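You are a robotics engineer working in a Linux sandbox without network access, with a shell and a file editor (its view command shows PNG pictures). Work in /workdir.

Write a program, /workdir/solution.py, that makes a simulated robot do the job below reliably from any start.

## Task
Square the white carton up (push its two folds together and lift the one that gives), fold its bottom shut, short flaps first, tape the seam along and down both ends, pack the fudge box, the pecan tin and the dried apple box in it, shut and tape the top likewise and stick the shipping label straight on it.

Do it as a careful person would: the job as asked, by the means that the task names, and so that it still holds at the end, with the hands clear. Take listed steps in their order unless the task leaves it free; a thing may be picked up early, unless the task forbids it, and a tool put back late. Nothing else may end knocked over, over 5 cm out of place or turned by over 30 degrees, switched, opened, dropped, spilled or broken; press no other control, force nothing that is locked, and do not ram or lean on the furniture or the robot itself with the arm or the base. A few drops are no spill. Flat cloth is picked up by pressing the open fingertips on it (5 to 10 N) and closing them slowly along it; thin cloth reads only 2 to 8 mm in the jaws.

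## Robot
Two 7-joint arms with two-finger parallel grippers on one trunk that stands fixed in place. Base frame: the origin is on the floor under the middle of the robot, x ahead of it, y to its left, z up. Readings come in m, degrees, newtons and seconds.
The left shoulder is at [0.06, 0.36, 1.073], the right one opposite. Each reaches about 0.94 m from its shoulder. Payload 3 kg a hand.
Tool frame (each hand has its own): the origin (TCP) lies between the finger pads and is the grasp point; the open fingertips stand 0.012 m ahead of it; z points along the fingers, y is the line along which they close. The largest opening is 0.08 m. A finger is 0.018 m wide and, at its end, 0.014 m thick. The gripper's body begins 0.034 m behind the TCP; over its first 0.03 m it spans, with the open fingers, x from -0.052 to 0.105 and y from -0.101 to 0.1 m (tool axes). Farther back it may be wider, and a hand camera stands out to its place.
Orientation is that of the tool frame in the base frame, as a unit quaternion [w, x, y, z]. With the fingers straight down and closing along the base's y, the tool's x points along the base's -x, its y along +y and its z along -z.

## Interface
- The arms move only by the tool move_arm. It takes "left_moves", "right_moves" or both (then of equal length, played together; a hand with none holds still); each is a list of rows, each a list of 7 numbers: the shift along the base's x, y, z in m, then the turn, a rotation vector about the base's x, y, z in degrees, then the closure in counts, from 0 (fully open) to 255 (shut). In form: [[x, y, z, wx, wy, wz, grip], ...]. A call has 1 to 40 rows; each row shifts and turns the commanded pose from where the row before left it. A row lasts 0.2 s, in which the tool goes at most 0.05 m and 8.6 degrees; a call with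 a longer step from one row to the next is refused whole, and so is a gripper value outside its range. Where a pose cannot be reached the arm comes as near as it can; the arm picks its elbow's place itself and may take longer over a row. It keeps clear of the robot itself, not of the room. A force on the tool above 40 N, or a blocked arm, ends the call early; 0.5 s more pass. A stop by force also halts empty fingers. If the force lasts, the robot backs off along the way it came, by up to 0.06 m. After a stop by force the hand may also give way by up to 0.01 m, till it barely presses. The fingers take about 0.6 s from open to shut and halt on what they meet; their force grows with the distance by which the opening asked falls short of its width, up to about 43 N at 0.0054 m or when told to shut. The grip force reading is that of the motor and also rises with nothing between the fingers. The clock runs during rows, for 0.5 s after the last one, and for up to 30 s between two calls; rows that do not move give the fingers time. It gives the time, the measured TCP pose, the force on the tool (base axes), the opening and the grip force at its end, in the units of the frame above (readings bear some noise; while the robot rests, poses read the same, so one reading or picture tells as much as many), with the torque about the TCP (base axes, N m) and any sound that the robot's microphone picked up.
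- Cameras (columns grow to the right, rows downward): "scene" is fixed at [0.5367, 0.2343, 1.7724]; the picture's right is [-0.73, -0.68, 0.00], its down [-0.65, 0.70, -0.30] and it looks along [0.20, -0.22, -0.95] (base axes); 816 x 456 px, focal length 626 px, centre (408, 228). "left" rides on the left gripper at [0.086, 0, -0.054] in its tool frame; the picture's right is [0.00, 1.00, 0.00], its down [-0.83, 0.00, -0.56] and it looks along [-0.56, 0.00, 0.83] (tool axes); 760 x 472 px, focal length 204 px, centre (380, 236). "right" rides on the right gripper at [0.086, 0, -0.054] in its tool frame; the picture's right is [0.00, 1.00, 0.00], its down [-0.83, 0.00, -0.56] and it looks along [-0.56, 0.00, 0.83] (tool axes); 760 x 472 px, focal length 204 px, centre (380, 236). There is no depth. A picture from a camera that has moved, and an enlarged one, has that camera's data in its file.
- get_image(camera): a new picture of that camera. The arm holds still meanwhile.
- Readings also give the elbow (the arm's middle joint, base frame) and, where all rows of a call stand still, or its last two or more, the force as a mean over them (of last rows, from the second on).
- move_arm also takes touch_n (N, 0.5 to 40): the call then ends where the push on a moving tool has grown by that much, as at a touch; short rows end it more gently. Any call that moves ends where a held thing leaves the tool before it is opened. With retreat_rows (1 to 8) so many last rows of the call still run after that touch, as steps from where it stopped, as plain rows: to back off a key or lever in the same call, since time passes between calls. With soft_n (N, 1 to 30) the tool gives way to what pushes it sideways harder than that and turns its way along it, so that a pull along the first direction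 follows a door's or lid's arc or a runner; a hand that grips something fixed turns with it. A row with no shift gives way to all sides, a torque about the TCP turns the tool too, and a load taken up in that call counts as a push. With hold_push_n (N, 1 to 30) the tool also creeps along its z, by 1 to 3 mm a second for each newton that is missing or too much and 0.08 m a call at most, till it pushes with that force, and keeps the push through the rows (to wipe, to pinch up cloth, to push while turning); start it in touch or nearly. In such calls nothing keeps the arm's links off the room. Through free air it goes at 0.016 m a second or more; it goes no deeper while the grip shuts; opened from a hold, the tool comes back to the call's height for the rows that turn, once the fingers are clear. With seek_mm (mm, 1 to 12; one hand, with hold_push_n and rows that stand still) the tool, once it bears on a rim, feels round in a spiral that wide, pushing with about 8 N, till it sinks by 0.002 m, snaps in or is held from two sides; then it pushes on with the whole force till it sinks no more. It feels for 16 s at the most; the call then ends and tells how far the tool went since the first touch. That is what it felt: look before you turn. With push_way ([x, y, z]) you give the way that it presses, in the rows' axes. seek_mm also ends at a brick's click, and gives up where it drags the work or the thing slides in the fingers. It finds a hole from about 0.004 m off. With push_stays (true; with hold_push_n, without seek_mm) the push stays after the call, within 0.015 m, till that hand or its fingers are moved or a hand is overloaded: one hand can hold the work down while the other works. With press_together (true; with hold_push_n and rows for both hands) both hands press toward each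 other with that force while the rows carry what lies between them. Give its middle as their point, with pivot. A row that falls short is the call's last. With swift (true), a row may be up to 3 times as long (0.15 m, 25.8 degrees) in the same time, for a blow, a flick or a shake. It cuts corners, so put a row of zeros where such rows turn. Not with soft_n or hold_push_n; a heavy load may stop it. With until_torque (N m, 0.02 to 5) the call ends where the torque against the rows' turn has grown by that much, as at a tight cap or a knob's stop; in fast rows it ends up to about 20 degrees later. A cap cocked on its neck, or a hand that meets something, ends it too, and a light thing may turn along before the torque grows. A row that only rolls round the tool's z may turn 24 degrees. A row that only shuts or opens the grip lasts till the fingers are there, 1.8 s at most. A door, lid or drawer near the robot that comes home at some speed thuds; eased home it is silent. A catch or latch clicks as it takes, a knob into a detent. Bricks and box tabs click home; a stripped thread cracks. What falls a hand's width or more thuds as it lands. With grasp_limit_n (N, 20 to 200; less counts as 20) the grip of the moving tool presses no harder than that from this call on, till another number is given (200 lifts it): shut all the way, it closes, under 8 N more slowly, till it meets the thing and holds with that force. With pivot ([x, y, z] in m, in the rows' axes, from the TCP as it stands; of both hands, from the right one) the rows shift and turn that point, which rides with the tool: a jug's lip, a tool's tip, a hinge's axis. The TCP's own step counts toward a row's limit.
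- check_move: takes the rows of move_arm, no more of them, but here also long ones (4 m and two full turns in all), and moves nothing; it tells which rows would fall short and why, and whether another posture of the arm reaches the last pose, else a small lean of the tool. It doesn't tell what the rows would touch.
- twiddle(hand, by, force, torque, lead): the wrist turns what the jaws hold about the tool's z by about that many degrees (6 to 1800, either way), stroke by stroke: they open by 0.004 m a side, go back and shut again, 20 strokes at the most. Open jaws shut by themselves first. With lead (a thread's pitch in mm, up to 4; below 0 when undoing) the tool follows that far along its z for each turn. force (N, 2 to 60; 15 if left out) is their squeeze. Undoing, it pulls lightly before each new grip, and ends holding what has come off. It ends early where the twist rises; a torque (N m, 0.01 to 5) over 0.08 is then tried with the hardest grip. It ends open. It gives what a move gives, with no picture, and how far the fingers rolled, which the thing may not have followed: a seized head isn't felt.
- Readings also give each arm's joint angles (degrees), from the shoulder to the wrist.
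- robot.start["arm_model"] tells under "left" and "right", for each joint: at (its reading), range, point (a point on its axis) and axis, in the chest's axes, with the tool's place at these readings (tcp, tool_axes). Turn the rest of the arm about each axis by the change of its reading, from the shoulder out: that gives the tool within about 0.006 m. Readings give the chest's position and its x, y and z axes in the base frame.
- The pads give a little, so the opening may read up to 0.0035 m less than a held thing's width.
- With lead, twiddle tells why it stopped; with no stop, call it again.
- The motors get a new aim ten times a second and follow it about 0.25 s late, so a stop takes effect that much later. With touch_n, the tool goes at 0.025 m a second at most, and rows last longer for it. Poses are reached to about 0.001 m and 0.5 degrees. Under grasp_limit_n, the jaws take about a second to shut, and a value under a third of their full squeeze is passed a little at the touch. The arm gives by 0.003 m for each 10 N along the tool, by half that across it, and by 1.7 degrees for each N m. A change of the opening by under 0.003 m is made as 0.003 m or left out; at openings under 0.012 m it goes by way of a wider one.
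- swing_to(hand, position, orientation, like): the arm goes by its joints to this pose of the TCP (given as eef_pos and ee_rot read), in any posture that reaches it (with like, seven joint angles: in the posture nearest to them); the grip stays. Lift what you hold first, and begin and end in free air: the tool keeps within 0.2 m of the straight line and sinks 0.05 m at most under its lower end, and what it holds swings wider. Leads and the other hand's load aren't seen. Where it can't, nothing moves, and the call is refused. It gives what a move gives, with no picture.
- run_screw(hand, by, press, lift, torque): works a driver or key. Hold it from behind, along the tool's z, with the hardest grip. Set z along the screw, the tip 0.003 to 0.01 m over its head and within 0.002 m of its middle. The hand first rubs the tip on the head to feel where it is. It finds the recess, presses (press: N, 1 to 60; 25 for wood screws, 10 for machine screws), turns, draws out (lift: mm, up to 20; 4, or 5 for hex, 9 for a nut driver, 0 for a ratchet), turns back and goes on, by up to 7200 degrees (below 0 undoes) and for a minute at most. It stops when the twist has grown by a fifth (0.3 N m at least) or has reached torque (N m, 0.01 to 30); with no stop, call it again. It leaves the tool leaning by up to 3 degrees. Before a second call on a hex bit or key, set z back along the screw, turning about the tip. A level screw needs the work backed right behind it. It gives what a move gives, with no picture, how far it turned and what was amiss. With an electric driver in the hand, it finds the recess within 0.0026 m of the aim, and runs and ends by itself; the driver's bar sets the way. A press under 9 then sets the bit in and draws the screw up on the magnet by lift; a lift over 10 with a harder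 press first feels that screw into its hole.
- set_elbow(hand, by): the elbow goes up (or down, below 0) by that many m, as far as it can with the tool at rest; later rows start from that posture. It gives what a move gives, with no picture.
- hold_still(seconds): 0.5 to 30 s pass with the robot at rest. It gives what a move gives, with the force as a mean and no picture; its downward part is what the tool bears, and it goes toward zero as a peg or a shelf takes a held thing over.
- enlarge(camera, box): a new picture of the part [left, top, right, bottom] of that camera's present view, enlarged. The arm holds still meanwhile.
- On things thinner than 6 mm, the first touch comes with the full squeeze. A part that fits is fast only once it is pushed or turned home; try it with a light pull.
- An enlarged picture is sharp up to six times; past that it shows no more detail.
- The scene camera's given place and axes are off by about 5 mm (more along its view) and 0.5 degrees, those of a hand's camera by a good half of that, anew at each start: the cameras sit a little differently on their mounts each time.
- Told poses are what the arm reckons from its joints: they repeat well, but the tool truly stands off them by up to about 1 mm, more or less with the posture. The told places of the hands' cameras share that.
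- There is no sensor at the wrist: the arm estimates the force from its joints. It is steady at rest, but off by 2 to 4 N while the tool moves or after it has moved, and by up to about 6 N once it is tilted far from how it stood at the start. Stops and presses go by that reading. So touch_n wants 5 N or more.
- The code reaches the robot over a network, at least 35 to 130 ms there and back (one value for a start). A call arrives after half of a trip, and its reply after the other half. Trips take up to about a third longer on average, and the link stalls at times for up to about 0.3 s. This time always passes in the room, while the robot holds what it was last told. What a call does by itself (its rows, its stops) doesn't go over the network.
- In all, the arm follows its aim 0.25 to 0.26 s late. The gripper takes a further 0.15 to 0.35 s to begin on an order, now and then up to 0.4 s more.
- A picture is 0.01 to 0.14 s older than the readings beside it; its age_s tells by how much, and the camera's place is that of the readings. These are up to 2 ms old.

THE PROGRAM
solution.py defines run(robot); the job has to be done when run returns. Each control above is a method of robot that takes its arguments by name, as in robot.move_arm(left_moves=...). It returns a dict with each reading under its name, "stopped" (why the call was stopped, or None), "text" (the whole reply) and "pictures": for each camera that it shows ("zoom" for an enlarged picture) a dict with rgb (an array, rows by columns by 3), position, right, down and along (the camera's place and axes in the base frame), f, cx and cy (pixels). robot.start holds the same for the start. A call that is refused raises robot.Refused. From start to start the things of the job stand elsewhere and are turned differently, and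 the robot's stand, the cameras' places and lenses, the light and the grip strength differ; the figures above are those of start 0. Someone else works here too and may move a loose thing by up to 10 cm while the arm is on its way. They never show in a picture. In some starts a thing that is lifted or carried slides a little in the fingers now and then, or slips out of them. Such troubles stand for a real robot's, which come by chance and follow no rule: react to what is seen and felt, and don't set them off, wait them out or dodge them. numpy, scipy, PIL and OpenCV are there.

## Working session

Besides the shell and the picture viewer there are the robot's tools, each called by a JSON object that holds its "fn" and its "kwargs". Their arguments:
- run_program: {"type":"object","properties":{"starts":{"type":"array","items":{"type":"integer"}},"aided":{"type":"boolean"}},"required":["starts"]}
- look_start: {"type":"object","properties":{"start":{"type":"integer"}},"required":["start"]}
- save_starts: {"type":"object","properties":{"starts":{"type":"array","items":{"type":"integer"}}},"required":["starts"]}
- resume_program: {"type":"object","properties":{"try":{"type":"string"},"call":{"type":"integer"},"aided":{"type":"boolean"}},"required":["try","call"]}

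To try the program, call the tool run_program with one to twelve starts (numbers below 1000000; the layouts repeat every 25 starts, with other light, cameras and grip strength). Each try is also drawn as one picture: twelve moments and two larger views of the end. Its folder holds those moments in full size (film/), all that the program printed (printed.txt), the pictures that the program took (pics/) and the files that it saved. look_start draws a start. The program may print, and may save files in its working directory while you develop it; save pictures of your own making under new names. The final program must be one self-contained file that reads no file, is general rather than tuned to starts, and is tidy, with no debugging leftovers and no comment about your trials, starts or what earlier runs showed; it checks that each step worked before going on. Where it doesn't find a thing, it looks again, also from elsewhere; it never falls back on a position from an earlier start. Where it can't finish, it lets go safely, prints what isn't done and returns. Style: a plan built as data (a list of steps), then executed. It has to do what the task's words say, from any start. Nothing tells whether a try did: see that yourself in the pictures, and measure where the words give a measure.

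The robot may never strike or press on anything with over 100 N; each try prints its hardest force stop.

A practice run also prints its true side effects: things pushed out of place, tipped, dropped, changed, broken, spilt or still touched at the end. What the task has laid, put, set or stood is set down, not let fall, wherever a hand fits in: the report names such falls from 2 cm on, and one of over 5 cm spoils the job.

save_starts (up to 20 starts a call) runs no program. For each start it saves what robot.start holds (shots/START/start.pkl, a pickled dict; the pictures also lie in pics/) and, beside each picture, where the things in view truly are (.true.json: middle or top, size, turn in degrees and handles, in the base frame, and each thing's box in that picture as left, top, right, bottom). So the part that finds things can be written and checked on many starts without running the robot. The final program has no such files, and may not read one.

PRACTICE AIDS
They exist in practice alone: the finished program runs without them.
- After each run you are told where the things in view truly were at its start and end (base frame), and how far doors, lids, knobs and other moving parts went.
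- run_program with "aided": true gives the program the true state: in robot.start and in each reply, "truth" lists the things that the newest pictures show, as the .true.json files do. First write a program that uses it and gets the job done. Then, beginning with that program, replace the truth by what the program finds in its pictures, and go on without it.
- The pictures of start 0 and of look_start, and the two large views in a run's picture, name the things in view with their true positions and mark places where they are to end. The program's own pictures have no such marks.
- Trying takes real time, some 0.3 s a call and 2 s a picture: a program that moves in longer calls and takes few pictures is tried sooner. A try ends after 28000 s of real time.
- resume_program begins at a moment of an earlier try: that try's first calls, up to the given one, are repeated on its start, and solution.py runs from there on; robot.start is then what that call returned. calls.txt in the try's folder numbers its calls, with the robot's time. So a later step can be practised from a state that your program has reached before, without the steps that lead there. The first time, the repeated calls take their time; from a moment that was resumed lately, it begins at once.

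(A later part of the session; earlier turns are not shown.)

```bash
cd /workdir && cat src/b_see.py
```

```text
# ---------------------------------------------------------------- the things

WHITE, RED, PURPLE, BLUE, GREEN, YELLOW, ORANGE, SLATE, DARK, HIDDEN = range(10)
TAPE = (YELLOW, ORANGE)
TABLE_HUE = (0.6, -0.12)
# A colour's hue is (log red/green, log blue/green).
HUES = [(WHITE, (0.02, -0.05)), (RED, TABLE_HUE), (PURPLE, (0.47, 0.6)), (BLUE, (-0.3, 0.4)), (GREEN, (-0.5, -0.5)),
        (YELLOW, (0.3, -1.1)), (YELLOW, (0.15, -0.75)), (ORANGE, (0.5, -0.75)), (SLATE, (-0.11, 0.15))]


def votes(pro, neutral=()):
    """For each colour, how it speaks for a thing being at a pixel."""
    table = -np.ones(HIDDEN + 1, np.float32)
    table[[HIDDEN, *neutral]] = 0
    table[list(pro)] = 1
    return table


FUDGE, TIN, APPLE, GUN, FEEDER = "fudge box", "pecan tin", "dried apple box", "tape gun", "label feeder"
GOODS = {FUDGE: (0.1, 0.052, 0.036), TIN: (0.056, 0.056, 0.062), APPLE: (0.085, 0.05, 0.04)}
LOOSE = (*GOODS, GUN)
BODY = {name: [block((-0.5, 0.5), (-0.5, 0.5), (0, 1)) * size] for name, size in GOODS.items()}
# The gun's frame has its origin under the roll's hub and x along the handle; the feeder's is that of its label.
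HANDLE = block((-0.183, -0.056), (-0.0366, -0.0146), (0.012, 0.046))
ROLLER = vec(0.112, -0.0596, 0.029)
LABEL = block((-0.057, 0.057), (-0.038, 0.038), [0.075])
FEEDER_BODY = [block((-0.033, 0.085), (-0.06, 0.06), (0, 0.075)), LABEL]
# A stance is a way in which a thing can rest: how it is tipped over, and the turn after which it looks the same.
FLAT = np.eye(3)
BOX_STANCES = [(FLAT, 180), (rot(X, 90), 180), (rot(X, 90) @ rot(Z, 90), 180)]
# layers: (convex solids, colour votes) to match in pictures; body: blocks to keep clear of.
Kind = namedtuple("Kind", "layers body stances")
KINDS = {
    GUN: Kind([([HANDLE, drum(0.006, 0, 0.036, [0.058])], votes([BLUE], [WHITE, SLATE]))],
              [HANDLE, block((-0.06, 0.053), (-0.053, 0.053), (0, 0.058)), block((0.04, 0.124), (-0.073, -0.02), (0, 0.058))],
              [(FLAT, 360)]),
    FUDGE: Kind([(BODY[FUDGE], votes([PURPLE], [WHITE, SLATE, DARK]))], BODY[FUDGE], BOX_STANCES),
    TIN: Kind([([drum(0, 0, 0.028, (0, 0.062))], votes([GREEN, YELLOW], [WHITE, DARK, ORANGE]))],
              BODY[TIN], [(FLAT, 1), (rot(X, 90), 180)]),
    APPLE: Kind([(BODY[APPLE], votes([YELLOW], [WHITE, DARK, ORANGE]))], BODY[APPLE], BOX_STANCES),
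    FEEDER: Kind([(FEEDER_BODY, votes([SLATE, DARK], [WHITE, BLUE])), ([LABEL], 2 * votes([WHITE]))], FEEDER_BODY, [(FLAT, 360)]),
}


class Placed:
    """What has a place on the table as its first three fields."""

    @property
    def place(self):
        return Place(*self[:3])

    def at(self, place, **changes):
        return self._replace(**place._asdict(), **changes)


class Thing(Placed, namedtuple("Thing", "x y yaw lift roll pitch stance name")):
    """A loose thing: its place, how far it is raised and tilted by what it rests on, and the number of its stance."""

    @classmethod
    def flat(cls, name, place):
        return cls(*place, 0, 0, 0, 0, name)

    @property
    def period(self):
        return KINDS[self.name].stances[self.stance][1]

    @property
    def size(self):
        kind = KINDS[self.name]
        return np.ptp(np.vstack(kind.body) @ kind.stances[self.stance][0].T, axis=0)

    @property
    def askew(self):
        return bool(self.roll or self.pitch)

    def resting(self, place):
        return self.at(place, lift=0, roll=0, pitch=0)

    def turned_to(self, yaw):
        """The same thing, told by another of the turns in which it looks alike."""
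        roll, pitch, _ = rot(Z, self.yaw - yaw) @ (self.roll, self.pitch, 0)
        return self._replace(yaw=yaw, roll=roll, pitch=pitch)

    def pose(self, pose):
        """A pose that is given for the thing at rest at the origin, where the thing is now."""
        middle = Z * self.size[2] / 2
        return self.place.pose(pose.moved(-middle).turned(rot(X, self.roll) @ rot(Y, self.pitch)).moved(middle + self.lift * Z))

    def solids(self, parts=None):
        kind = KINDS[self.name]
        tipped, body = kind.stances[self.stance][0], np.vstack(kind.body)
        middle = Z * body[:, 2].max() / 2
        frame = self.pose(Pose(-Z * ((body - middle) @ tipped[2]).min(), tipped, 0))
        return [(part - middle) @ frame.R.T + frame.p for part in parts or kind.body]

    def roof(self):
        """Points all over the thing's top."""
        spans = [np.transpose([part.min(axis=0), part.max(axis=0)]) for part in self.at(BASE).solids()]
        return self.place.point(np.vstack([lattice((xs, ys, (top, top)), 0.012) for xs, ys, (_, top) in spans]))


LENGTH, WIDTH, FLAP, BOARD = 0.22, 0.15, 0.075, 0.0035
END, SIDE = LENGTH / 2 + BOARD, WIDTH / 2 + BOARD
ON_FLAPS, ON_BOTTOM, FLOOR = 0.176, 0.1035, 0.005
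# The outline of a finger as its hand's camera sees it, in tool axes from the pad's face.
FINGER_OUTLINE = np.array([(-PAD, 0, -0.0056), (-PAD, 0.009, -0.0056), (PAD, 0.009, -0.0056), (PAD, 0.009, 0.0089), (PAD, 0, 0.0089),
                           (PAD, FINGER, 0.0089), (PAD, FINGER, -0.0056), (PAD, 0.0265, -0.0236)])
PANEL = block((-1, 1), (0, 1), (0, 1))
EDGES = np.array([((u, v, 0.7), X) for v in (0, 1) for u in sweep(-0.875, 0.875, 0.125)]
                 + [((u, v, 0.7), Y) for u in (-1, 1) for v in sweep(0.125, 0.875, 0.125)])
# An edge that two panels share counts once.
OWN_EDGES = np.array([[(index % 4 < 2 or abs(u) < 1) and (index < 4 or v > 0) for u, v, _ in EDGES[:, 0]] for index in range(8)])
# Changes to try in fitting: shifts, a turn, turns that leave one end wall where it is, the shear, and each flap.
CARTON_STEPS = np.insert(np.diag((0.005, 0.005, 1.5, 3, 5, 5, 5, 5)), [3], [(side * 0.006, 0, 3, -3, 0, 0, 0, 0) for side in HANDS], 0)
DOUBT = vec(0, 0, 1.5, 1.5, 0.45, 0.45, 0.45, 0.45)
CARD_VOTES = votes([WHITE, ORANGE], [DARK, SLATE, PURPLE, GREEN, YELLOW, BLUE])


class Carton(Placed, namedtuple("Carton", "x y yaw shear near far left right rim lying")):
    """The carton: its place, the angle of its corners, how far each flap at its mouth is folded in,
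    the height of their hinges when it stands, and whether it lies with its mouth toward -x."""

    @property
    def spread(self):
        """Whether it stands with its flaps bent out, ready for packing."""
        return not self.lying and max(self.left, self.right) < -20

    def holds(self, thing):
        return self.rim == ON_BOTTOM and (abs(self.place.local((thing.x, thing.y, 0))) < (SIDE, END, 1)).all()

    def panels(self):
        """For the four walls and then their flaps: the middle of the foot, and the half width, height and thickness."""
        across = vec(sin(self.shear), -cos(self.shear), 0) * WIDTH / 2
        along, outward = Y * LENGTH / 2, vec(cos(self.shear), sin(self.shear), 0)
        walls, flaps = [], []
        for middle, half, normal, angle, drop in (
                (-across, along, -X, self.near, 0), (across, along, X, self.far, 0),
                (along, across, outward, self.left, 0.004), (-along, across, -outward, self.right, 0.004)):
            up, face = Z * cos(angle) - normal * sin(angle), normal * cos(angle) + Z * sin(angle)
            walls.append((middle, half, self.rim * Z, BOARD * normal))
            flaps.append((middle + (self.rim - drop) * Z, 0.98 * half, FLAP * up, BOARD * face))
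        panels = np.array(walls + flaps)
        if self.lying:
            panels = panels @ rot(Y, 90)
            panels[:, 0] += (self.rim + FLAP) / 2, 0, across[0] + BOARD
        return self.place.point(panels[:, 0]), panels[:, 1:] @ rot(Z, self.yaw).T

    def solids(self, hollow=False):
        feet, sizes = self.panels()
        corners = feet[:, None] + PANEL @ sizes
        return list(corners) if hollow else [np.vstack(corners[:4]), *corners[4:]]

    def edges(self, eye):
        """Points on the panels' edges that show from the eye, and each edge's direction there."""
        feet, sizes = self.panels()
        points, ways = (feet[:, None] + EDGES[:, 0] @ sizes)[OWN_EDGES], (EDGES[:, 1] @ sizes)[OWN_EDGES]
        start, end = ((p - feet[:, None]) @ np.linalg.inv(sizes) - (0, 0.5, 0.5) for p in (eye, points))
        part = start[..., 2:] / (start - end + 1e-9)[..., 2:]
        crossed = (abs(start + part * (end - start)) < (1, 0.5, 1)) & (0 < part) & (part < 0.99)
        shown = ~crossed.all(axis=2).any(axis=0)
        return points[shown], ways[shown]


# ---------------------------------------------------------------- seeing

class View:
    """A picture, sorted into colours."""

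    def __init__(self, picture, hidden):
        rgb = cv2.GaussianBlur(picture["rgb"].astype(np.float32), (0, 0), 0.7) + 4
        self.rgb = cv2.resize(rgb, None, fx=2, fy=2)
        self.eye = np.array(picture["position"]) - TABLE_TOP
        self.axes = np.array([picture["right"], picture["down"], picture["along"]], float)
        self.focal, self.centre = 2 * picture["f"], 2 * vec(picture["cx"], picture["cy"]) - 0.5
        self.hidden = self.cover(hidden, 10)
        self.hidden[int(self.centre[1] + 0.74 * self.focal):] = True
        shade = cv2.GaussianBlur(np.log(self.rgb[..., 1]), (0, 0), 1.2)
        self.slopes = np.dstack([*np.gradient(shade), ~self.hidden])
        self.colours = None

    def hues(self):
        return np.log(self.rgb[..., ::2] / self.rgb[..., 1:2])

    def table_light(self):
        """The colour cast and the brightness that the red table top shows."""
        seen = ~self.hidden[::4, ::4]
        hues, bright = self.hues()[::4, ::4][seen], self.rgb[::4, ::4, 0][seen]
        reddish = abs(hues[:, 1] - TABLE_HUE[1]) < 0.35
        table = reddish & (hues[:, 0] > np.percentile(hues[reddish, 0], 95) - 0.2)
        return np.median(hues[table], axis=0) - TABLE_HUE, np.median(bright[table])

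    def sort_colours(self, cast, brightness):
        ticks = (np.arange(128) - 63.5) / 32
        gaps = [np.add.outer((ticks - red) ** 2, (ticks - blue) ** 2) for _, (red, blue) in HUES]
        nearest = np.array([colour for colour, _ in HUES], np.uint8)[np.argmin(gaps, axis=0)]
        index = np.clip((self.hues() - np.float32(cast)) * 32 + 64, 0, 127).astype(np.uint8)
        self.colours = nearest[index[..., 0], index[..., 1]]
        self.colours[(self.colours == WHITE) & (self.rgb[..., 1] < 0.55 * brightness)] = DARK
        self.colours[(self.colours == SLATE) & (self.rgb[..., 1] > 0.9 * brightness)] = WHITE
        self.colours[self.hidden] = HIDDEN

    def project(self, points):
        seen = (points - self.eye) @ self.axes.T
        return self.centre + self.focal * seen[..., :2] / np.maximum(seen[..., 2:], 0.02)

    def draw(self, mask, solids, corner=(0, 0)):
        for points in solids:
            outline = cv2.convexHull(np.rint((self.project(points) - corner) * 16).astype(np.int32))
            cv2.fillConvexPoly(mask, outline, 1, shift=4)
        return mask

    def cover(self, solids, margin=0):
        """The pixels that the solids cover."""
        ahead = [points for points in solids if ((points - self.eye) @ self.axes[2]).max() > 0.02]
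        mask = self.draw(np.zeros(self.rgb.shape[:2], np.uint8), ahead)
        return cv2.dilate(mask, np.ones((2 * margin + 1,) * 2)) > 0

    def sample(self, image, points, outside=0):
        """The image's values where a grid of points shows."""
        return cv2.remap(image, self.project(points).astype(np.float32), None, cv2.INTER_NEAREST,
                         borderMode=cv2.BORDER_CONSTANT, borderValue=outside)

    def shows(self, colours, points):
        """For each point, whether the picture has one of the colours there."""
        return np.isin(self.sample(self.colours, points[None], HIDDEN)[0], colours)

    def contrast(self, points, ways, robot=False):
        """How well the picture bears out edges that run these ways through the points."""
        run = self.project(points + 0.01 * ways) - self.project(points)
        down, right, seen = self.sample(self.slopes, points[None])[0].T
        slope = abs(right * run[:, 1] - down * run[:, 0]) / (np.linalg.norm(run, axis=1) + 1e-9)
        return (slope / (slope + (0.1 if robot else 0.012)) - 0.45) @ np.maximum(seen, robot)

    def mount_error(self, pose):
        """How far a hand's camera sits off its stated place, in tool axes, going by where the open fingers show."""
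        corners = FINGER_OUTLINE + pose.w / 2 * Y
        marks = np.array([(start + part * way, way) * vec(1, side, 1) for start, way in zip(corners, np.diff(corners, axis=0))
                          for part in sweep(0.15, 0.85, 0.14) for side in (1, -1)]) @ pose.R.T

        def score(error):
            return self.contrast(marks[:, 0] + pose.p - pose.R @ error, marks[:, 1], robot=True) - 2e4 * error @ error

        return climb(score, max(block(*[sweep(-0.009, 0.009, 0.0015)] * 3), key=score), 0.001 * np.eye(3), 4)[0]

    def ground(self):
        """Where each pixel's ray meets the table's plane."""
        columns, rows = np.meshgrid(*(np.arange(n, dtype=np.float32) for n in self.rgb.shape[1::-1]))
        rays = np.dstack([columns - self.centre[0], rows - self.centre[1], np.full_like(rows, self.focal)]) @ self.axes
        return self.eye + rays * (self.eye[2] / np.maximum(-rays[..., 2:], 1))


class Evidence:
    """The votes of the pixels of one picture around some solids."""

    def __init__(self, view, ballot, solids, margin):
        points = np.vstack(solids)
        self.view, self.pixel = view, max((points.mean(0) - view.eye) @ view.axes[2], 0.05) / view.focal
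        pixels, size = view.project(points), np.array(ballot.shape[::-1])
        self.corner = np.clip(pixels.min(0) - margin / self.pixel, 0, size - 2).astype(int)
        end = np.clip(pixels.max(0) + margin / self.pixel, self.corner + 2, size).astype(int)
        self.ballot = ballot[self.corner[1]:end[1], self.corner[0]:end[0]]
        self.soft = cv2.GaussianBlur(self.ballot, (0, 0), 2)

    def mask(self, solids):
        return self.view.draw(np.zeros(self.soft.shape, np.uint8), solids, self.corner)

    def score(self, solids):
        """The area that speaks for the solids less that against them, in square centimetres."""
        mask = self.mask(solids)
        return cv2.mean(self.soft, mask)[0] * cv2.countNonZero(mask) * (100 * self.pixel) ** 2

    def tally(self, solids):
        """Pixel counts: for and against inside the outline, all inside, and for and against just outside."""
        mask = self.mask(solids)
        rim, band = (cv2.dilate(mask, np.ones((2 * int(width / self.pixel) + 1,) * 2)) for width in (0.003, 0.012))
        inside, outside = self.ballot[mask > 0], self.ballot[band > rim]
        return vec((inside > 0).sum(), (inside < 0).sum(), inside.size, (outside > 0).sum(), (outside < 0).sum())


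# Shares of the pixels: for a thing and against it inside its outline, and for it just outside.
Match = namedtuple("Match", "pro contra spill")


def match(evidence, solids):
    pro, contra, inside, spill, clean = sum(item.tally(solids) for item in evidence)
    return Match(pro / (inside + 1), contra / (inside + 1), spill / (spill + clean + 1))


def climb(score, start, steps, levels):
    """Pattern search for the values with the highest score, by steps that halve from level to level."""
    best, steps = np.array(start, float), np.vstack([steps, -steps])
    top = score(best)
    for level in range(levels):
        for _ in range(10):
            before = best
            for change in steps / 2 ** level:
                if change.any() and (value := score(best + change)) > top:
                    best, top = best + change, value
            if best is before:
                break
            if (value := score(2 * best - before)) > top:
                best, top = 2 * best - before, value
    return best, top


def fit_thing(guess, layers, fallen):
    """The score and the state of the thing near the guess that best fits the evidence for its layers."""
    def score(values):
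        thing = Thing(*values, *guess[6:])
        area = sum(item.score(parts) for solids, items in layers for parts in [thing.solids(solids)] for item in items)
        sunk = max(0, -min(part[:, 2].min() for part in thing.solids())) if fallen else 0
        return area - abs(area) * (0.03 * bool(guess.stance) + abs(values[3:]) @ (0.5, 0.001, 0.001) + 5 * sunk)

    steps = np.diag((0.02, 0.02, 14 * (guess.period > 1), 0.02, 14, 14))
    start = max((climb(score, guess._replace(yaw=yaw)[:6], steps[:3], 2) for yaw in range(0, guess.period, 30)), key=lambda end: end[1])[0]
    if fallen:
        rays = [item.view.eye - (*start[:2], 0) for item in layers[0][1]]
        steps = np.vstack([steps] + [0.02 * vec(x / z, y / z, 0, 1, 0, 0) for x, y, z in rays])
    values, top = climb(score, start, steps if fallen else steps[:3] / 4, 5)
    return top, Thing(*values, *guess[6:])._replace(yaw=wrap(values[2], guess.period))


CELL = 0.005
GRID = np.dstack(np.meshgrid(np.arange(0.2, 1.35, CELL), np.arange(-0.95, 1.15, CELL), 0.0, indexing="ij"))


def cells(chart, points):
    """The values of a chart of the table under the points."""
    index = np.clip(np.rint((points[..., :2] - GRID[0, 0, :2]) / CELL), 0, np.array(chart.shape) - 1).astype(int)
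    return chart[index[..., 0], index[..., 1]]


def footprint(points):
    corners = np.rint((points[:, 1::-1] - GRID[0, 0, 1::-1]) / CELL * 16).astype(np.int32)
    return cv2.fillConvexPoly(np.zeros(GRID.shape[:2], np.uint8), cv2.convexHull(corners), 1, shift=4) > 0


def depth(region):
    """How far each cell lies inside the region."""
    return cv2.distanceTransform(region.astype(np.uint8), cv2.DIST_L2, 5) * CELL


def patches(region, width, area):
    """The parts of a region that are at least so wide and so large."""
    opened = cv2.morphologyEx(region.astype(np.uint8), cv2.MORPH_OPEN, np.ones((round(width / CELL),) * 2))
    _, labels, stats, _ = cv2.connectedComponentsWithStats(opened)
    return (labels > 0) & (stats[labels, cv2.CC_STAT_AREA] * CELL ** 2 > area)


class Scene:
    """What is known of the table and the things on it."""

    def __init__(self, rig):
        self.rig, self.light, self.mount_errors = rig, {}, {hand: [] for hand in HANDS}
        self.things, self.carton = {}, None
        self.table = self.clutter = np.zeros(GRID.shape[:2], bool)

    def look(self, *hands):
        views = []
        for hand in hands:
            view, pose, errors = View(self.rig.picture(hand), self.rig.solids(hand)), self.rig.pose(hand), self.mount_errors[hand]
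            if hand not in self.light:
                self.light[hand] = view.table_light()
            if len(errors) < 5 and pose.w > 0.075:
                errors.append(view.mount_error(pose))
            view.eye += pose.R @ np.median(errors, axis=0)
            view.sort_colours(*self.light[hand])
            views.append(view)
        return views

    def bodies(self, but=()):
        parts = [part for name, thing in self.things.items() if name not in but for part in thing.solids()]
        return parts + (self.carton.solids(self.carton.spread) if self.carton and "carton" not in but else [])

    def heights(self, but=(), margin=0.01):
        """A chart of how high things stand on the table."""
        chart = np.minimum(1.6 * depth(self.clutter) + 0.02 * self.clutter, 0.3 * ("clutter" not in but)).astype(np.float32)
        for points in self.bodies(but):
            chart = np.maximum(chart, footprint(points) * np.float32(points[:, 2].max()))
        return cv2.dilate(chart, cv2.getStructuringElement(cv2.MORPH_ELLIPSE, (2 * round(margin / CELL) + 1,) * 2))

    def heights_of(self, name):
        return self.heights(but=[other for other in (*KINDS, "carton", "clutter") if other != name])

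    def chart_table(self, views):
        red = np.any([view.sample(view.colours, GRID, HIDDEN) == RED for view in views], axis=0)
        top = patches(red, 0.025, 0.01) | self.table
        if not top.any():
            raise Trouble("the table is not in sight")
        self.table = footprint(GRID[top])

    def chart_clutter(self, views):
        """Chart whatever stands on the table besides the things of the job."""
        bare, taken = np.zeros((2, *GRID.shape[:2]), bool)
        for view in views:
            colours = view.sample(np.where(view.cover(self.bodies(), 8), np.uint8(HIDDEN), view.colours), GRID, HIDDEN)
            bare |= colours == RED
            taken |= (colours != RED) & (colours != HIDDEN)
        self.clutter = patches(taken & ~bare & (depth(self.table) > 0.025), 0.015, 0.0005)

    def peaks(self, views, ballots, height, size, near):
        """The likeliest spots on the table for a thing of that size."""
        charts = [view.sample(np.maximum(ballot, 0), GRID + height * Z) for view, ballot in zip(views, ballots)]
        chart = cv2.blur((np.max(charts, axis=0) + np.mean(charts, axis=0)) * (self.table & ~self.clutter), (round(size / CELL),) * 2)
        if near:
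            chart[np.linalg.norm(GRID[..., :2] - near[:2], axis=2) > 0.15] = 0
        spots, floor = [], 0.2 * chart.max()
        while len(spots) < 4 and chart.max() > floor:
            spots.append(GRID[np.unravel_index(chart.argmax(), chart.shape)][:2])
            chart[np.linalg.norm(GRID[..., :2] - spots[-1], axis=2) < 1.3 * size] = 0
        return spots

    def ballots(self, views, table, name):
        """Each picture's votes on a thing, without those that the other things account for."""
        ballots, carton = [], self.carton
        for view in views:
            ballot, covered = table[view.colours], view.cover(self.bodies([name]), 2)
            telling = np.isin(view.colours, (PURPLE, GREEN, BLUE))
            if name in GOODS:
                yellow = view.cover(self.bodies([name, FUDGE, FEEDER, "carton"]), 2)
                if carton and not carton.spread:
                    yellow |= view.cover(carton.solids(), 2)
                telling |= ~yellow
            ballots.append(ballot * (~covered | (view.colours == RED) | (telling & (ballot > 0))))
        return ballots

    def seek(self, name, views, lost=False):
        """Find a thing in the pictures and note how it lies; tell whether it was found.

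        One that is lost may lie anywhere, in any stance and on anything."""
        kind, last = KINDS[name], None if lost else self.things.get(name)
        ballots = [self.ballots(views, table, name) for _, table in kind.layers]
        outline, lift, found = np.vstack(kind.layers[0][0]), last.lift if last else 0, []
        fallen = lost or bool(last and last.askew)
        for spot in self.peaks(views, ballots[0], lift + 0.8 * outline[:, 2].max(), np.ptp(outline[:, 1]), last):
            around = [Place(*spot, yaw).point(outline + lift * Z) for yaw in range(0, 360, 45)]
            layers = [(solids, [Evidence(view, ballot, around, 0.04) for view, ballot in zip(views, layer)])
                      for (solids, _), layer in zip(kind.layers, ballots)]
            stances = range(len(kind.stances)) if fallen else [last.stance if last else 0]
            thing = max(fit_thing(Thing(*spot, 0, lift, 0, 0, stance, name), layers, fallen) for stance in stances)[1]
            if fallen and not cells(self.heights([name], 0), thing.roof()).any():
                floor = FLOOR * self.carton.holds(thing)
                thing = max(fit_thing(Thing(*thing[:3], floor, 0, 0, stance, name), layers, False) for stance in stances)[1]
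            fits = [match(items, thing.solids(solids)) for solids, items in layers]
            if min(fit.pro for fit in fits) > 0.15:
                found.append((fits[-1].pro - 2 * fits[-1].contra - 1.5 * fits[-1].spill, thing))
        quality, thing = max(found, default=(0, None))
        if quality > 0.05:
            self.things[name] = thing
        return quality > 0.05

    def fit_carton(self, views, guesses, flat=False):
        """The carton near one of the guesses that best fits the pictures, and how well it does."""
        plain = (depth(self.table) > 0.01) & (depth(~self.clutter) > 0.015)
        around = [part for guess in guesses for part in guess.solids()]
        evidence = [Evidence(view, np.where(cells(plain, view.ground()), ballot, np.minimum(ballot, 0)), around, 0.14)
                    for view, ballot in zip(views, self.ballots(views, CARD_VOTES, "carton"))]
        results = []
        for guess in guesses:
            def outline(values, guess=guess):
                solids = Carton(*values, *guess[8:]).solids()
                return sum(item.score(solids) for item in evidence) - np.sqrt(1 + abs(values - guess[:8])) @ DOUBT

            def score(values, guess=guess, outline=outline):
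                carton = Carton(*values, *guess[8:])
                return outline(values) + 0.4 * sum(view.contrast(*carton.edges(view.eye)) for view in views)

            values, top = climb(outline, guess[:8], 8 * CARTON_STEPS[:3], 7 if flat else 4)
            if not flat:
                values = max((climb(score, start, CARTON_STEPS[:6], 2)[0] for start in (values, guess[:8])), key=score)
                for flap in np.eye(8, dtype=bool)[4:]:
                    values = max([values] + [np.where(flap, angle, values) for angle in range(-70, 106, 5)], key=score)
                values, top = climb(score, values, CARTON_STEPS, 4)
            results.append((top, Carton(*values, *guess[8:])))
        carton = max(results)[1]
        return carton, match(evidence, carton.solids())

    def seek_flat_carton(self, views):
        """Find the flat carton, and by the slits between its flaps which way round it lies."""
        found = []
        for spot in self.peaks(views, self.ballots(views, votes([WHITE]), "carton"), 0, 0.22, None):
            guesses = [Carton(*spot, yaw, 2, 0, 0, 0, 0, ON_FLAPS, True) for yaw in (-40, 0, 40)]
            carton, fit = self.fit_carton(views, guesses, flat=True)
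            if fit.pro > 0.4 and fit.contra < 0.08 and fit.spill < 0.25:
                found.append((fit.spill + fit.contra, carton))
        if not found:
            return False
        carton = min(found)[1]
        carton = carton._replace(yaw=wrap(carton.yaw, 180))
        slit = {}
        for side in HANDS:
            ys = side * (LENGTH - WIDTH) / 2 + np.arange(-0.015, 0.015, 0.001)
            lines = carton.place.point([[(end * x, y, 0.01) for y in ys] for end in (1, -1) for x in sweep(0.06, 0.115, 0.005)])
            rows = np.vstack([view.sample(view.rgb[..., 1] * ~view.hidden, lines) for view in views])
            rows = rows[rows.min(axis=1) > 0]
            slit[side] = np.median(1 - rows.min(axis=1) / np.median(rows, axis=1)) if len(rows) else 0.15
        self.carton = carton._replace(yaw=carton.yaw - 180 * (slit[RIGHT] > slit[LEFT]))
        return True
```

```bash
cd /workdir && cat src/c_poses.py src/d_hand.py
```

```text
# ---------------------------------------------------------------- hand poses, in the frames of the things

SURVEY = {LEFT: Pose(vec(0.66, 0.52, 0.42), lean(LEFT, 34), OPEN), RIGHT: Pose(vec(0.66, -0.2, 0.42), lean(RIGHT, 34), OPEN)}
HOME = {LEFT: Pose(vec(0.05, 0.25, 0.3), lean(LEFT, 65), OPEN), RIGHT: Pose(vec(-0.07, -0.25, 0.3), lean(RIGHT, 65), OPEN)}
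PEERING = {side: Pose(vec(0, side * 0.18, 0.3), lean(side, 40), OPEN) for side in HANDS}
SQUARE = 72
FOLD = (LENGTH + WIDTH) / 2
# While the carton rises: its shear, the squeeze, and the lean and height of the left hand.
RISE = np.array([(2, 0.009, 15, 0.003), (7, 0.009, 15, 0.003), (10, 0.008, 15, 0.003), (16, 0.005, 19, 0.005),
                 (25, 0.004, 25, 0.007), (40, 0.003, 35, 0.0125), (55, 0.002, 45, 0.022), (70, 0.002, 55, 0.03),
                 (80, 0.001, 62, 0.035), (90, 0.0005, 62, 0.035)])
DRAGGING = tip_at(vec(0, 0.13, 0.002), lean(LEFT, 0), 0, 0.07)
GUN_GRASP = Pose(vec(-0.095, -0.0256, 0.035), reaching(30), 0.06)
CARRYING = Place(0.76, 0.5, -60).pose(GUN_GRASP.jaws(0).moved(0.28 * Z))
LABEL_LINE = -0.028
PACKING_TILT = 12
# Where along the carton each of the goods had best lie, and where the hand fits in, upright or dipped sideways.
PACKING_ORDER = {FUDGE: -0.05, TIN: 0.04, APPLE: -0.05}
SLOTS = [(y, 0) for y in sweep(-0.05, 0.05, 0.01)] + [(side * y, side * 20) for side in HANDS for y in (0.037, 0.046, 0.055)]


def both(path):
    return {side: path(side) for side in HANDS}


def grasps(thing, neat):
    """Poses for taking a thing that rests at the origin, best first."""
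    if thing.name == GUN:
        return [GUN_GRASP] if neat else [GUN_GRASP._replace(R=rot(X, roll) @ rot(Z, turn) @ reaching(tilt)).moved(offset * X)
                                         for roll in (0, 12, -12) for offset in (0.015, -0.02)
                                         for turn, tilt in ((180, -8), (180, 20), (0, 30), (0, 5))]
    length, width, height = thing.size
    slants = [(PACKING_TILT, 0, 0)] if neat else [
        (tilt, roll, offset) for roll in (0, 12, -12, 22, -22, 30, -30) for tilt in (PACKING_TILT, 0, 25, 38, -12, 50)
        for offset in sorted({0, min(0, width - length) / 2, max(0, length - width) / 2}, key=abs)]
    turns = sorted(range(0, 360, max(15, thing.period)), key=lambda turn: abs(wrap(thing.yaw + turn + 20)))
    return [Pose(vec(offset, 0, height - (0 if neat else 0.005)), rot(X, roll) @ reaching(tilt), min(width + 0.022, OPEN)).turned(rot(Z, turn))
            for tilt, roll, offset in slants for turn in turns]


def hovering(pose):
    return pose.moved(0.11 * Z).jaws(OPEN)


def packing(y, z, dip):
    return Pose(vec(-0.014, y, z), rot(X, dip) @ reaching(PACKING_TILT), 0)


def squaring(shear, slide, gap=0):
    """Both hands at the folds of a rising carton, in the frame it had when flat."""
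    squeeze, tilt, height = (np.interp(shear, RISE[:, 0], column) for column in RISE.T[1:])
    slid = slide * max(0, 1 - cos(shear) / cos(40))
    inset = (height * cos(shear) / sin(shear) if shear > 30 else 0) - BOARD * sin(shear)
    foot = FOLD - slid - inset - squeeze + gap
    head = FOLD - LENGTH - slid - WIDTH * cos(shear) - BOARD * sin(shear) + squeeze - gap
    return {LEFT: tip_at(vec(0, foot, height), lean(LEFT, tilt), PAD, 0.03),
            RIGHT: tip_at(vec(0, head, 0.0035 + 0.146 * sin(shear)), lean(RIGHT, 20), PAD, 0.03)}


def locking(angle, gap=0):
    """The shut left fingers as they fold in the near short flap of the squared, lying carton."""
    along, normal = vec(-cos(angle), -sin(angle), 0), vec(-sin(angle), cos(angle), 0)
    R = rot(Z, max(15, (angle - 30) * 0.62)) @ lean(LEFT, 72)
    corners = block((-PAD, PAD), (-FINGER, FINGER), [0]) @ R.T
    point = vec(-0.0455, LENGTH / 2, 0.095) + 0.06 * along + normal * (BOARD + gap - (corners @ normal).min())
    return tip_at(point, R, 0, 0)


def lifting(rim, angle, opening, lift=0):
    """The left hand on the upper flap of a lying carton that is turned up by the angle."""
    half = (rim + FLAP) / 2
    pinch = Pose(vec(SIDE - BOARD / 2, 0.06, half - 0.011), lean(LEFT, 40), opening).turned(rot(Y, angle - 90))
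    return pinch.moved(Z * (SIDE * cos(angle) + half * sin(angle) + lift))


def clasping(side, angle, squeeze, lift=0):
    """A hand on an end wall of the carton that is turned from its flaps onto its side by the angle."""
    point = rot(Y, angle) @ vec(-0.05, side * (END - squeeze), 0.06) + Z * (SIDE * sin(angle) + 0.09 * cos(angle) + lift)
    roll = rot(Y, angle - 75)
    return tip_at(point + PAD * roll @ Z, roll @ lean(side, 81), PAD, 0.02)


def pushing_in(side, rim, angle, gap=0):
    """Fingertips on the outside of a short flap."""
    along, normal = vec(0, -side * sin(angle), cos(angle)), vec(0, side * cos(angle), sin(angle))
    R = lean(side, 70)
    gap += BOARD + max(0, -2 * PAD * R[:, 0] @ normal)
    point = vec(0, side * LENGTH / 2, rim - 0.003) + along * np.interp(angle, (-65, 0), (0.056, 0.036)) + gap * normal
    return tip_at(point, R, -PAD, 0.05)


def pushing_out(side, rim, angle, gap=0):
    """Fingertips on the inside of a short flap that is folded out by the angle."""
    along, normal = vec(0, side * sin(angle), cos(angle)), vec(0, -side * cos(angle), sin(angle))
    point = vec(0, side * LENGTH / 2, rim - 0.005) + 0.058 * along + normal * (gap + 0.006 * cos(min(90, 3 * angle)))
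    return tip_at(point, lean(side, 20), -PAD, 0.04)


def bridging(rim, y, z):
    """The open left hand, with a finger over each short flap."""
    return tip_at(vec(0.005, y, rim + z), rot(Z, 180) @ reaching(18), -PAD, OPEN)


def pinching(side, carton, angle, opening, tilt, out=0):
    """The left hand on the end of the far long flap, or the right one on that of the near one."""
    hinge = vec(side * WIDTH / 2, side * (0.096 + out - WIDTH / 2 * cos(carton.shear)), carton.rim + 0.0005)
    return Pose(vec(side * BOARD / 2, 0, 0.058), lean(side, tilt), opening).turned(rot(Y, -side * angle)).moved(hinge)


def holding(rim, z, opening, out=0):
    """The right hand over the end of the seam, with a finger on each long flap."""
    return tip_at(vec(0, -0.085 - out, rim + z), lean(RIGHT, 55), -PAD, opening)


def nudging(rim, half, offset, side, angle, gap=0, lift=0):
    """Shut fingers against a wall near its corner, for turning the carton on the spot."""
    R = lean(LEFT, 25) if side == LEFT else rot(Z, -30) @ lean(RIGHT, 35)
    normal = side * rot(Z, angle) @ X
    along = np.cross(Z, normal)
    tips = block((-PAD, PAD), (-FINGER, FINGER), (-0.008, TIP)) @ R.T
    point = normal * (half + gap - (tips @ normal).min()) + along * (offset - tips.mean(0) @ along)
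    return Pose(point + Z * (rim + lift - 0.022 - tips[:, 2].min()), R, 0)


def rolling(y, z, slant):
    """The hand that has the gun's roller at (0, y, z) and its handle slanted to the left from upright."""
    axes = np.column_stack([vec(0, -sin(slant), -cos(slant)), vec(0, -cos(slant), sin(slant)), -X])
    return GUN_GRASP.jaws(0).moved(-ROLLER).turned(axes).moved(vec(0, y, z))


def nipping(x, z, opening=0, pitch=42):
    """Jaws above one another that point along x and down by the pitch."""
    return Pose(vec(x, 0, z), reaching(90 - pitch) @ rot(Z, 90), opening)


def peeling(x, z, opening=0):
    """The jaws at the free edge of the label on its feeder, shifted by x and z."""
    return nipping(LABEL[0, 0] + x, LABEL[0, 2] + z, opening)


def sticking(y, z, opening=0, pitch=35):
    """The right hand with the label, over the near half of the lid."""
    return nipping(y, ON_BOTTOM + z, opening, pitch).turned(rot(Z, 90)).moved(LABEL_LINE * X)


def dabbing(y, z, opening=0.04):
    """The left fingertips over the label on the lid."""
    return tip_at(vec(LABEL_LINE, y, ON_BOTTOM + z), lean(LEFT, 40), -PAD, opening)


HAND_POINTS = np.vstack([lattice(sides, 0.02) for sides in HAND_BODY])


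def hand_points(pose):
    return np.vstack([HAND_POINTS] + [block(*sides) for sides in finger_blocks(pose.w)]) @ pose.R.T + pose.p


def ceiling(points):
    """A chart of how high a thing may stand without meeting the points."""
    chart = np.ones(GRID.shape[:2], np.float32)
    np.minimum.at(chart.reshape(-1), cells(np.arange(chart.size).reshape(chart.shape), points), points[:, 2])
    return cv2.erode(chart, np.ones((5, 5)))


def pokes(points, limit):
    """Whether any of the points stands higher than the chart allows."""
    return (cells(limit, points) < points[..., 2] + 0.003).any(axis=-1)


LID = lattice(((-SIDE, SIDE), (-END, END), (ON_BOTTOM, ON_BOTTOM)), 0.015)
# How low the carton and the hands come around the place where it is worked on.
WORK_ROOM = np.vstack([[rot(Z, turn) @ (0.133, 0, 0) for turn in range(0, 360, 6)]] + [lattice((xs, ys, (z, z)), 0.015) for xs, ys, z in [
    ((-0.1, 0.1), (-0.12, 0.12), 0.0),
    ((-0.12, 0.12), (-0.12, 0.12), 0.06),
    ((-0.08, 0.08), (-0.19, 0.19), 0.05),
    ((-0.08, 0.08), (-0.21, 0.21), 0.015),
    ((-0.12, -0.06), (-0.26, 0.26), 0.045),
    ((-0.24, -0.14), (-0.22, -0.12), 0.03),
    ((0.14, 0.22), (0.12, 0.22), 0.05),
]])


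# ---------------------------------------------------------------- getting about, looking, and moving loose things

Hold = namedtuple("Hold", "name hand grasp")
NOWHERE = np.empty((0, 3))


class Handling:
    """What the steps of the job have in common."""

    def __init__(self, robot):
        self.rig = Rig(robot)
        self.scene = Scene(self.rig)
        self.station = self.gun_home = self.held = None
        self.lost, self.outcomes, self.views = set(), [], {}

    def travel(self, place, goals, height=0.28, then=None, direct=False):
        """Take the hands to their goals over the top of everything."""
        paths = {hand: over(place.inverse.pose(self.rig.aim[hand]), goal, height) for hand, goal in goals.items()}
        self.rig.fly(place, paths, then, direct)

    def go_home(self, *hands):
        """Take the hands to where they overlook the carton, elbows out."""
        rig = self.rig
        goals = {hand: self.station.pose(HOME[hand]) for hand in hands}
        goals = {hand: goal for hand, goal in goals.items() if np.linalg.norm(goal.p - rig.aim[hand].p) > 0.002}
        if goals:
            self.travel(BASE, goals, 0.2)
        for hand, goal in goals.items():
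            rig.settle(hand, rig.arms[hand].solve(goal, ELBOW_OUT, 60, keep_elbow=True)[0])

    def lookouts(self):
        """Sets of pictures of the table, each from another place."""
        posts = [(self.station, PEERING, 0)] if self.station else []
        for place, poses, shift in posts + [(BASE, SURVEY, shift) for shift in (0, (0.05, -0.08, 0), (-0.05, 0.1, 0.05))]:
            self.travel(place, {hand: pose.moved(shift) for hand, pose in poses.items()})
            yield self.scene.look(*HANDS)

    def observe(self, *guesses, hands=HANDS):
        """Look at the carton with free hands and tell how it is, starting from guesses."""
        scene = self.scene
        self.go_home(*hands)
        views = scene.look(*hands)
        scene.carton = scene.fit_carton(views, guesses or [scene.carton, *self.outcomes])[0]
        self.views, self.outcomes = dict(zip(hands, views)), []
        return scene.carton

    # -------- after a mishap

    def let_go(self):
        """Set down what is held and take both hands off the work."""
        rig = self.rig
        for _ in range(3):
            if self.held:
                with suppress(Trouble):
                    rig.grip([self.held.hand], 0)
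                    self.set_down(self.scene.things[self.held.name].place)
        if self.held:
            self.lose()
        for hand in HANDS:
            with suppress(Trouble):
                rig.grip([hand], min(OPEN, rig.opening(hand) + 0.02))
                if rig.aim[hand].p[2] < 0.27:
                    rig.move(BASE, {hand: [rig.aim[hand].backed(0.045)]}, 0.015)
            with suppress(Trouble):
                rig.shift(hand, max(0, 0.3 - rig.aim[hand].p[2]) * Z)

    def lose(self):
        self.lost.add(self.held.name)
        self.held = None

    def recover(self):
        """See how the carton is now, and find what has been lost."""
        if self.station:
            self.observe()
        for name in list(self.lost):
            if not any(self.scene.seek(name, views, lost=True) for views in self.lookouts()):
                raise Trouble(f"the {name} is not to be found")
            self.lost.remove(name)
            self.observe()

    def sight(self, name, *hands):
        """Look at a thing where it is thought to be and tell how it lies."""
        if not self.scene.seek(name, self.scene.look(*hands)):
            self.lost.add(name)
            raise Trouble(f"the {name} is not where it should be")
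        return self.scene.things[name]

    # -------- choosing grasps and places

    def feasible(self, hand, pose, chart):
        """Whether the hand can take a pose near the table, whose heights the chart gives."""
        points = hand_points(pose)
        return (points[:, 2] > cells(chart, points) + 0.003).all() and self.rig.arms[hand].reaches(pose)

    def holds(self, thing, neat):
        """The feasible ways to take a thing, best first. A neat one serves for packing it or taping with it."""
        chart, hands = self.scene.heights(but=[thing.name], margin=0.005), [RIGHT, LEFT]
        if neat and thing.name == GUN:
            hands = [LEFT] if self.station.local(thing.pose(GUN_GRASP).p)[1] > 0.1 else []
        elif neat:
            chart[footprint(self.station.point(block((-0.135, 0.135), (-0.2, 0.2), [0])))] = ON_FLAPS
            hands = [hand for hand in hands if self.rig.arms[hand].slack(self.station.pose(packing(0.03 * hand, 0.2, 0))) > 0.008]
        return (Hold(thing.name, hand, grasp) for grasp in grasps(thing, neat) for hand in hands
                if self.feasible(hand, thing.pose(grasp), chart))

    def onward(self, hold, neat, spot):
        """The poses that follow the hover over a thing, which is to be used or set down at the spot."""
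        pose = self.scene.things[hold.name].pose(hold.grasp)
        goal = CARRYING if neat and hold.name == GUN else spot.pose(hold.grasp) if spot else None
        return [pose, *over(pose, goal, 0.1)] if goal else [pose]

    def choose_hold(self, name, neat=False, spot=None):
        """The best way to take a thing that the arm can go through with, if there is one."""
        rig, chart = self.rig, self.scene.heights(but=[name], margin=0)
        for hold in islice(self.holds(self.scene.things[name], neat), 30):
            then = self.onward(hold, neat, spot)
            if ((not spot or self.feasible(hold.hand, then[-1], chart))
                    and rig.route(hold.hand, over(rig.aim[hold.hand], hovering(then[0])), then)[1] < EASY):
                return hold
        return None

    def free_spot(self, hold, room):
        """The nearest place out of the way where a thing can be set down and taken again neatly."""
        (name, hand, grasp), scene, rig = hold, self.scene, self.rig
        thing, room = scene.things[name], [self.station.point(WORK_ROOM), room]
        if name != GUN:
            room.append(hand_points(scene.things[GUN].pose(GUN_GRASP)))
        limit, inland = cv2.erode(ceiling(np.vstack(room)), np.ones((5, 5))), depth(scene.table) > 0.02
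        chart, crowded = (scene.heights(but=[name], margin=margin) for margin in (0.01, 0.01 if name == GUN else 0.04))
        spots = [Place(x, y, thing.yaw + turn) for x, y, _ in GRID[::4, ::4][(inland & (crowded == 0) & (limit > 0))[::4, ::4]]
                 for turn in (range(-180, 180, 20) if name == GUN else range(-90, 91, 30))]
        roof = thing.resting(BASE).roof()
        for spot in sorted(spots, key=lambda spot: spot.distance(thing) + 0.001 * abs(spot.yaw - thing.yaw)):
            top, pose = spot.point(roof), spot.pose(grasp)
            if (cells(inland, top).mean() > 0.93 and not cells(crowded, top).any() and not pokes(top, limit)
                    and self.feasible(hand, pose, chart) and rig.route(hand, [hovering(pose)], [pose], direct=True)[1] < EASY
                    and any(self.handy(later, spot) for later in self.holds(thing.resting(spot), neat=True))):
                return spot
        raise Trouble(f"there is no room for the {name}")

    def handy(self, hold, spot):
        """Whether the hold is well within reach when the thing lies at the spot, and turned to suit the wrist."""
        arm, pose = self.rig.arms[hold.hand], spot.pose(hold.grasp)
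        twist = wrap(bearing(pose.R[:, 0]) - bearing(pose.p - arm.shoulder))
        return arm.slack(pose) > 0.02 and (-85 < twist < -40 if hold.name == GUN else abs(twist - 30 * hold.hand) < 45)

    # -------- taking and setting down

    def approach(self, name, neat=False, spot=None):
        """Hover over a thing that is seen to lie still, and tell how to take it."""
        for _ in range(4):
            thing, hold = self.scene.things[name], self.choose_hold(name, neat, spot)
            if not hold:
                raise Trouble(f"the {name} can't be reached")
            then, other = self.onward(hold, neat, spot), -hold.hand
            if hold.hand * self.station.local(then[0].p)[1] < 0.1:
                self.travel(BASE, {other: SURVEY[other].moved((-0.15, 0.2 * other, 0))})
            self.travel(BASE, {hold.hand: hovering(then[0])}, then={hold.hand: then})
            seen = self.sight(name, *HANDS if thing.askew else [hold.hand])
            turn = wrap(seen.yaw - thing.yaw, thing.period)
            if seen.place.distance(thing) < 0.02 and abs(turn) < 15 and seen.stance == thing.stance:
                self.scene.things[name] = seen.turned_to(thing.yaw + turn)
                return hold
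        raise Trouble(f"the {name} does not stay in its place")

    def check_held(self):
        name, hand, _ = self.held
        if abs(self.rig.opening(hand) - (np.ptp(HANDLE[:, 1]) if name == GUN else self.scene.things[name].size[1])) > 0.018:
            self.lose()
            raise Trouble(f"the {name} is not in the hand")

    def take(self, hold):
        (name, hand, grasp), rig = hold, self.rig
        thing = self.scene.things[name]
        if name == GUN:
            self.gun_home = self.gun_home or thing.place
        rig.move(thing, {hand: [grasp.moved(lift * Z) for lift in (0.05, 0.02, 0.008, 0)]}, 0.02)
        self.held = hold
        rig.grip([hand], 0, grasp_limit_n=200 if name == GUN else 20)
        self.check_held()
        rig.shift(hand, 0.02 * Z, 0.01)

    def carry(self, goal):
        """Take what is held to a pose of the hand, just over the things on the way."""
        (name, hand, grasp), rig = self.held, self.rig
        load = (self.scene.things[name].resting(BASE).roof() * (1, 1, 0) - grasp.p) @ grasp.R
        chart, height = self.scene.heights(but=[name], margin=0.02), 0
        for pose in [rig.aim[hand], *between(rig.aim[hand], goal)]:
            points = np.vstack([load, HAND_POINTS]) @ pose.R.T + pose.p
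            height = max(height, pose.p[2] + (cells(chart, points) - points[:, 2]).max() + 0.03)
        self.travel(BASE, {hand: goal.jaws(0)}, height, direct=name == GUN)
        self.check_held()

    def set_down(self, spot):
        self.check_held()
        (name, hand, grasp), rig = self.held, self.rig
        if name == GUN and (rig.aim[hand].R @ grasp.R.T)[2, 2] < 0.7:
            self.travel(BASE, {hand: CARRYING}, self.scene.carton.rim + 0.24, direct=True)
        self.carry(spot.pose(grasp.moved(0.02 * Z)))
        rig.move(spot, {hand: [grasp.jaws(0).moved(0.0015 * Z)]}, 0.005)
        rig.grip([hand], grasp.w)
        self.held, self.scene.things[name] = None, self.scene.things[name].resting(spot)
        rig.move(spot, {hand: [grasp.moved(0.03 * Z), grasp.moved(0.11 * Z)]}, 0.03)

    def transfer(self, name, room=NOWHERE, spot=None):
        """Move a thing to the spot, or else to a handy place outside the room."""
        hold = self.approach(name, spot=spot)
        spot = spot or self.free_spot(hold, room)
        self.take(hold)
        self.set_down(spot)
        self.go_home(hold.hand)
        self.go_home(*HANDS)

    def make_handy(self, name, room=NOWHERE):
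        """See to it that a thing lies outside the room and can be taken neatly; neighbours that bar the way go first."""
        scene, thing = self.scene, self.scene.things[name]
        if not pokes(thing.roof(), ceiling(room)) and self.choose_hold(name, neat=True):
            return
        around = np.vstack([room, thing.place.point(lattice(((-0.12, 0.12), (-0.12, 0.12), (0, 0)), 0.015))])
        for other in sorted((scene.things[other] for other in LOOSE if other != name), key=thing.place.distance):
            if (thing.place.distance(other) < 0.2 and not scene.carton.holds(other)
                    and not self.choose_hold(name) and self.choose_hold(other.name)):
                self.transfer(other.name, around)
        self.transfer(name, room)
```

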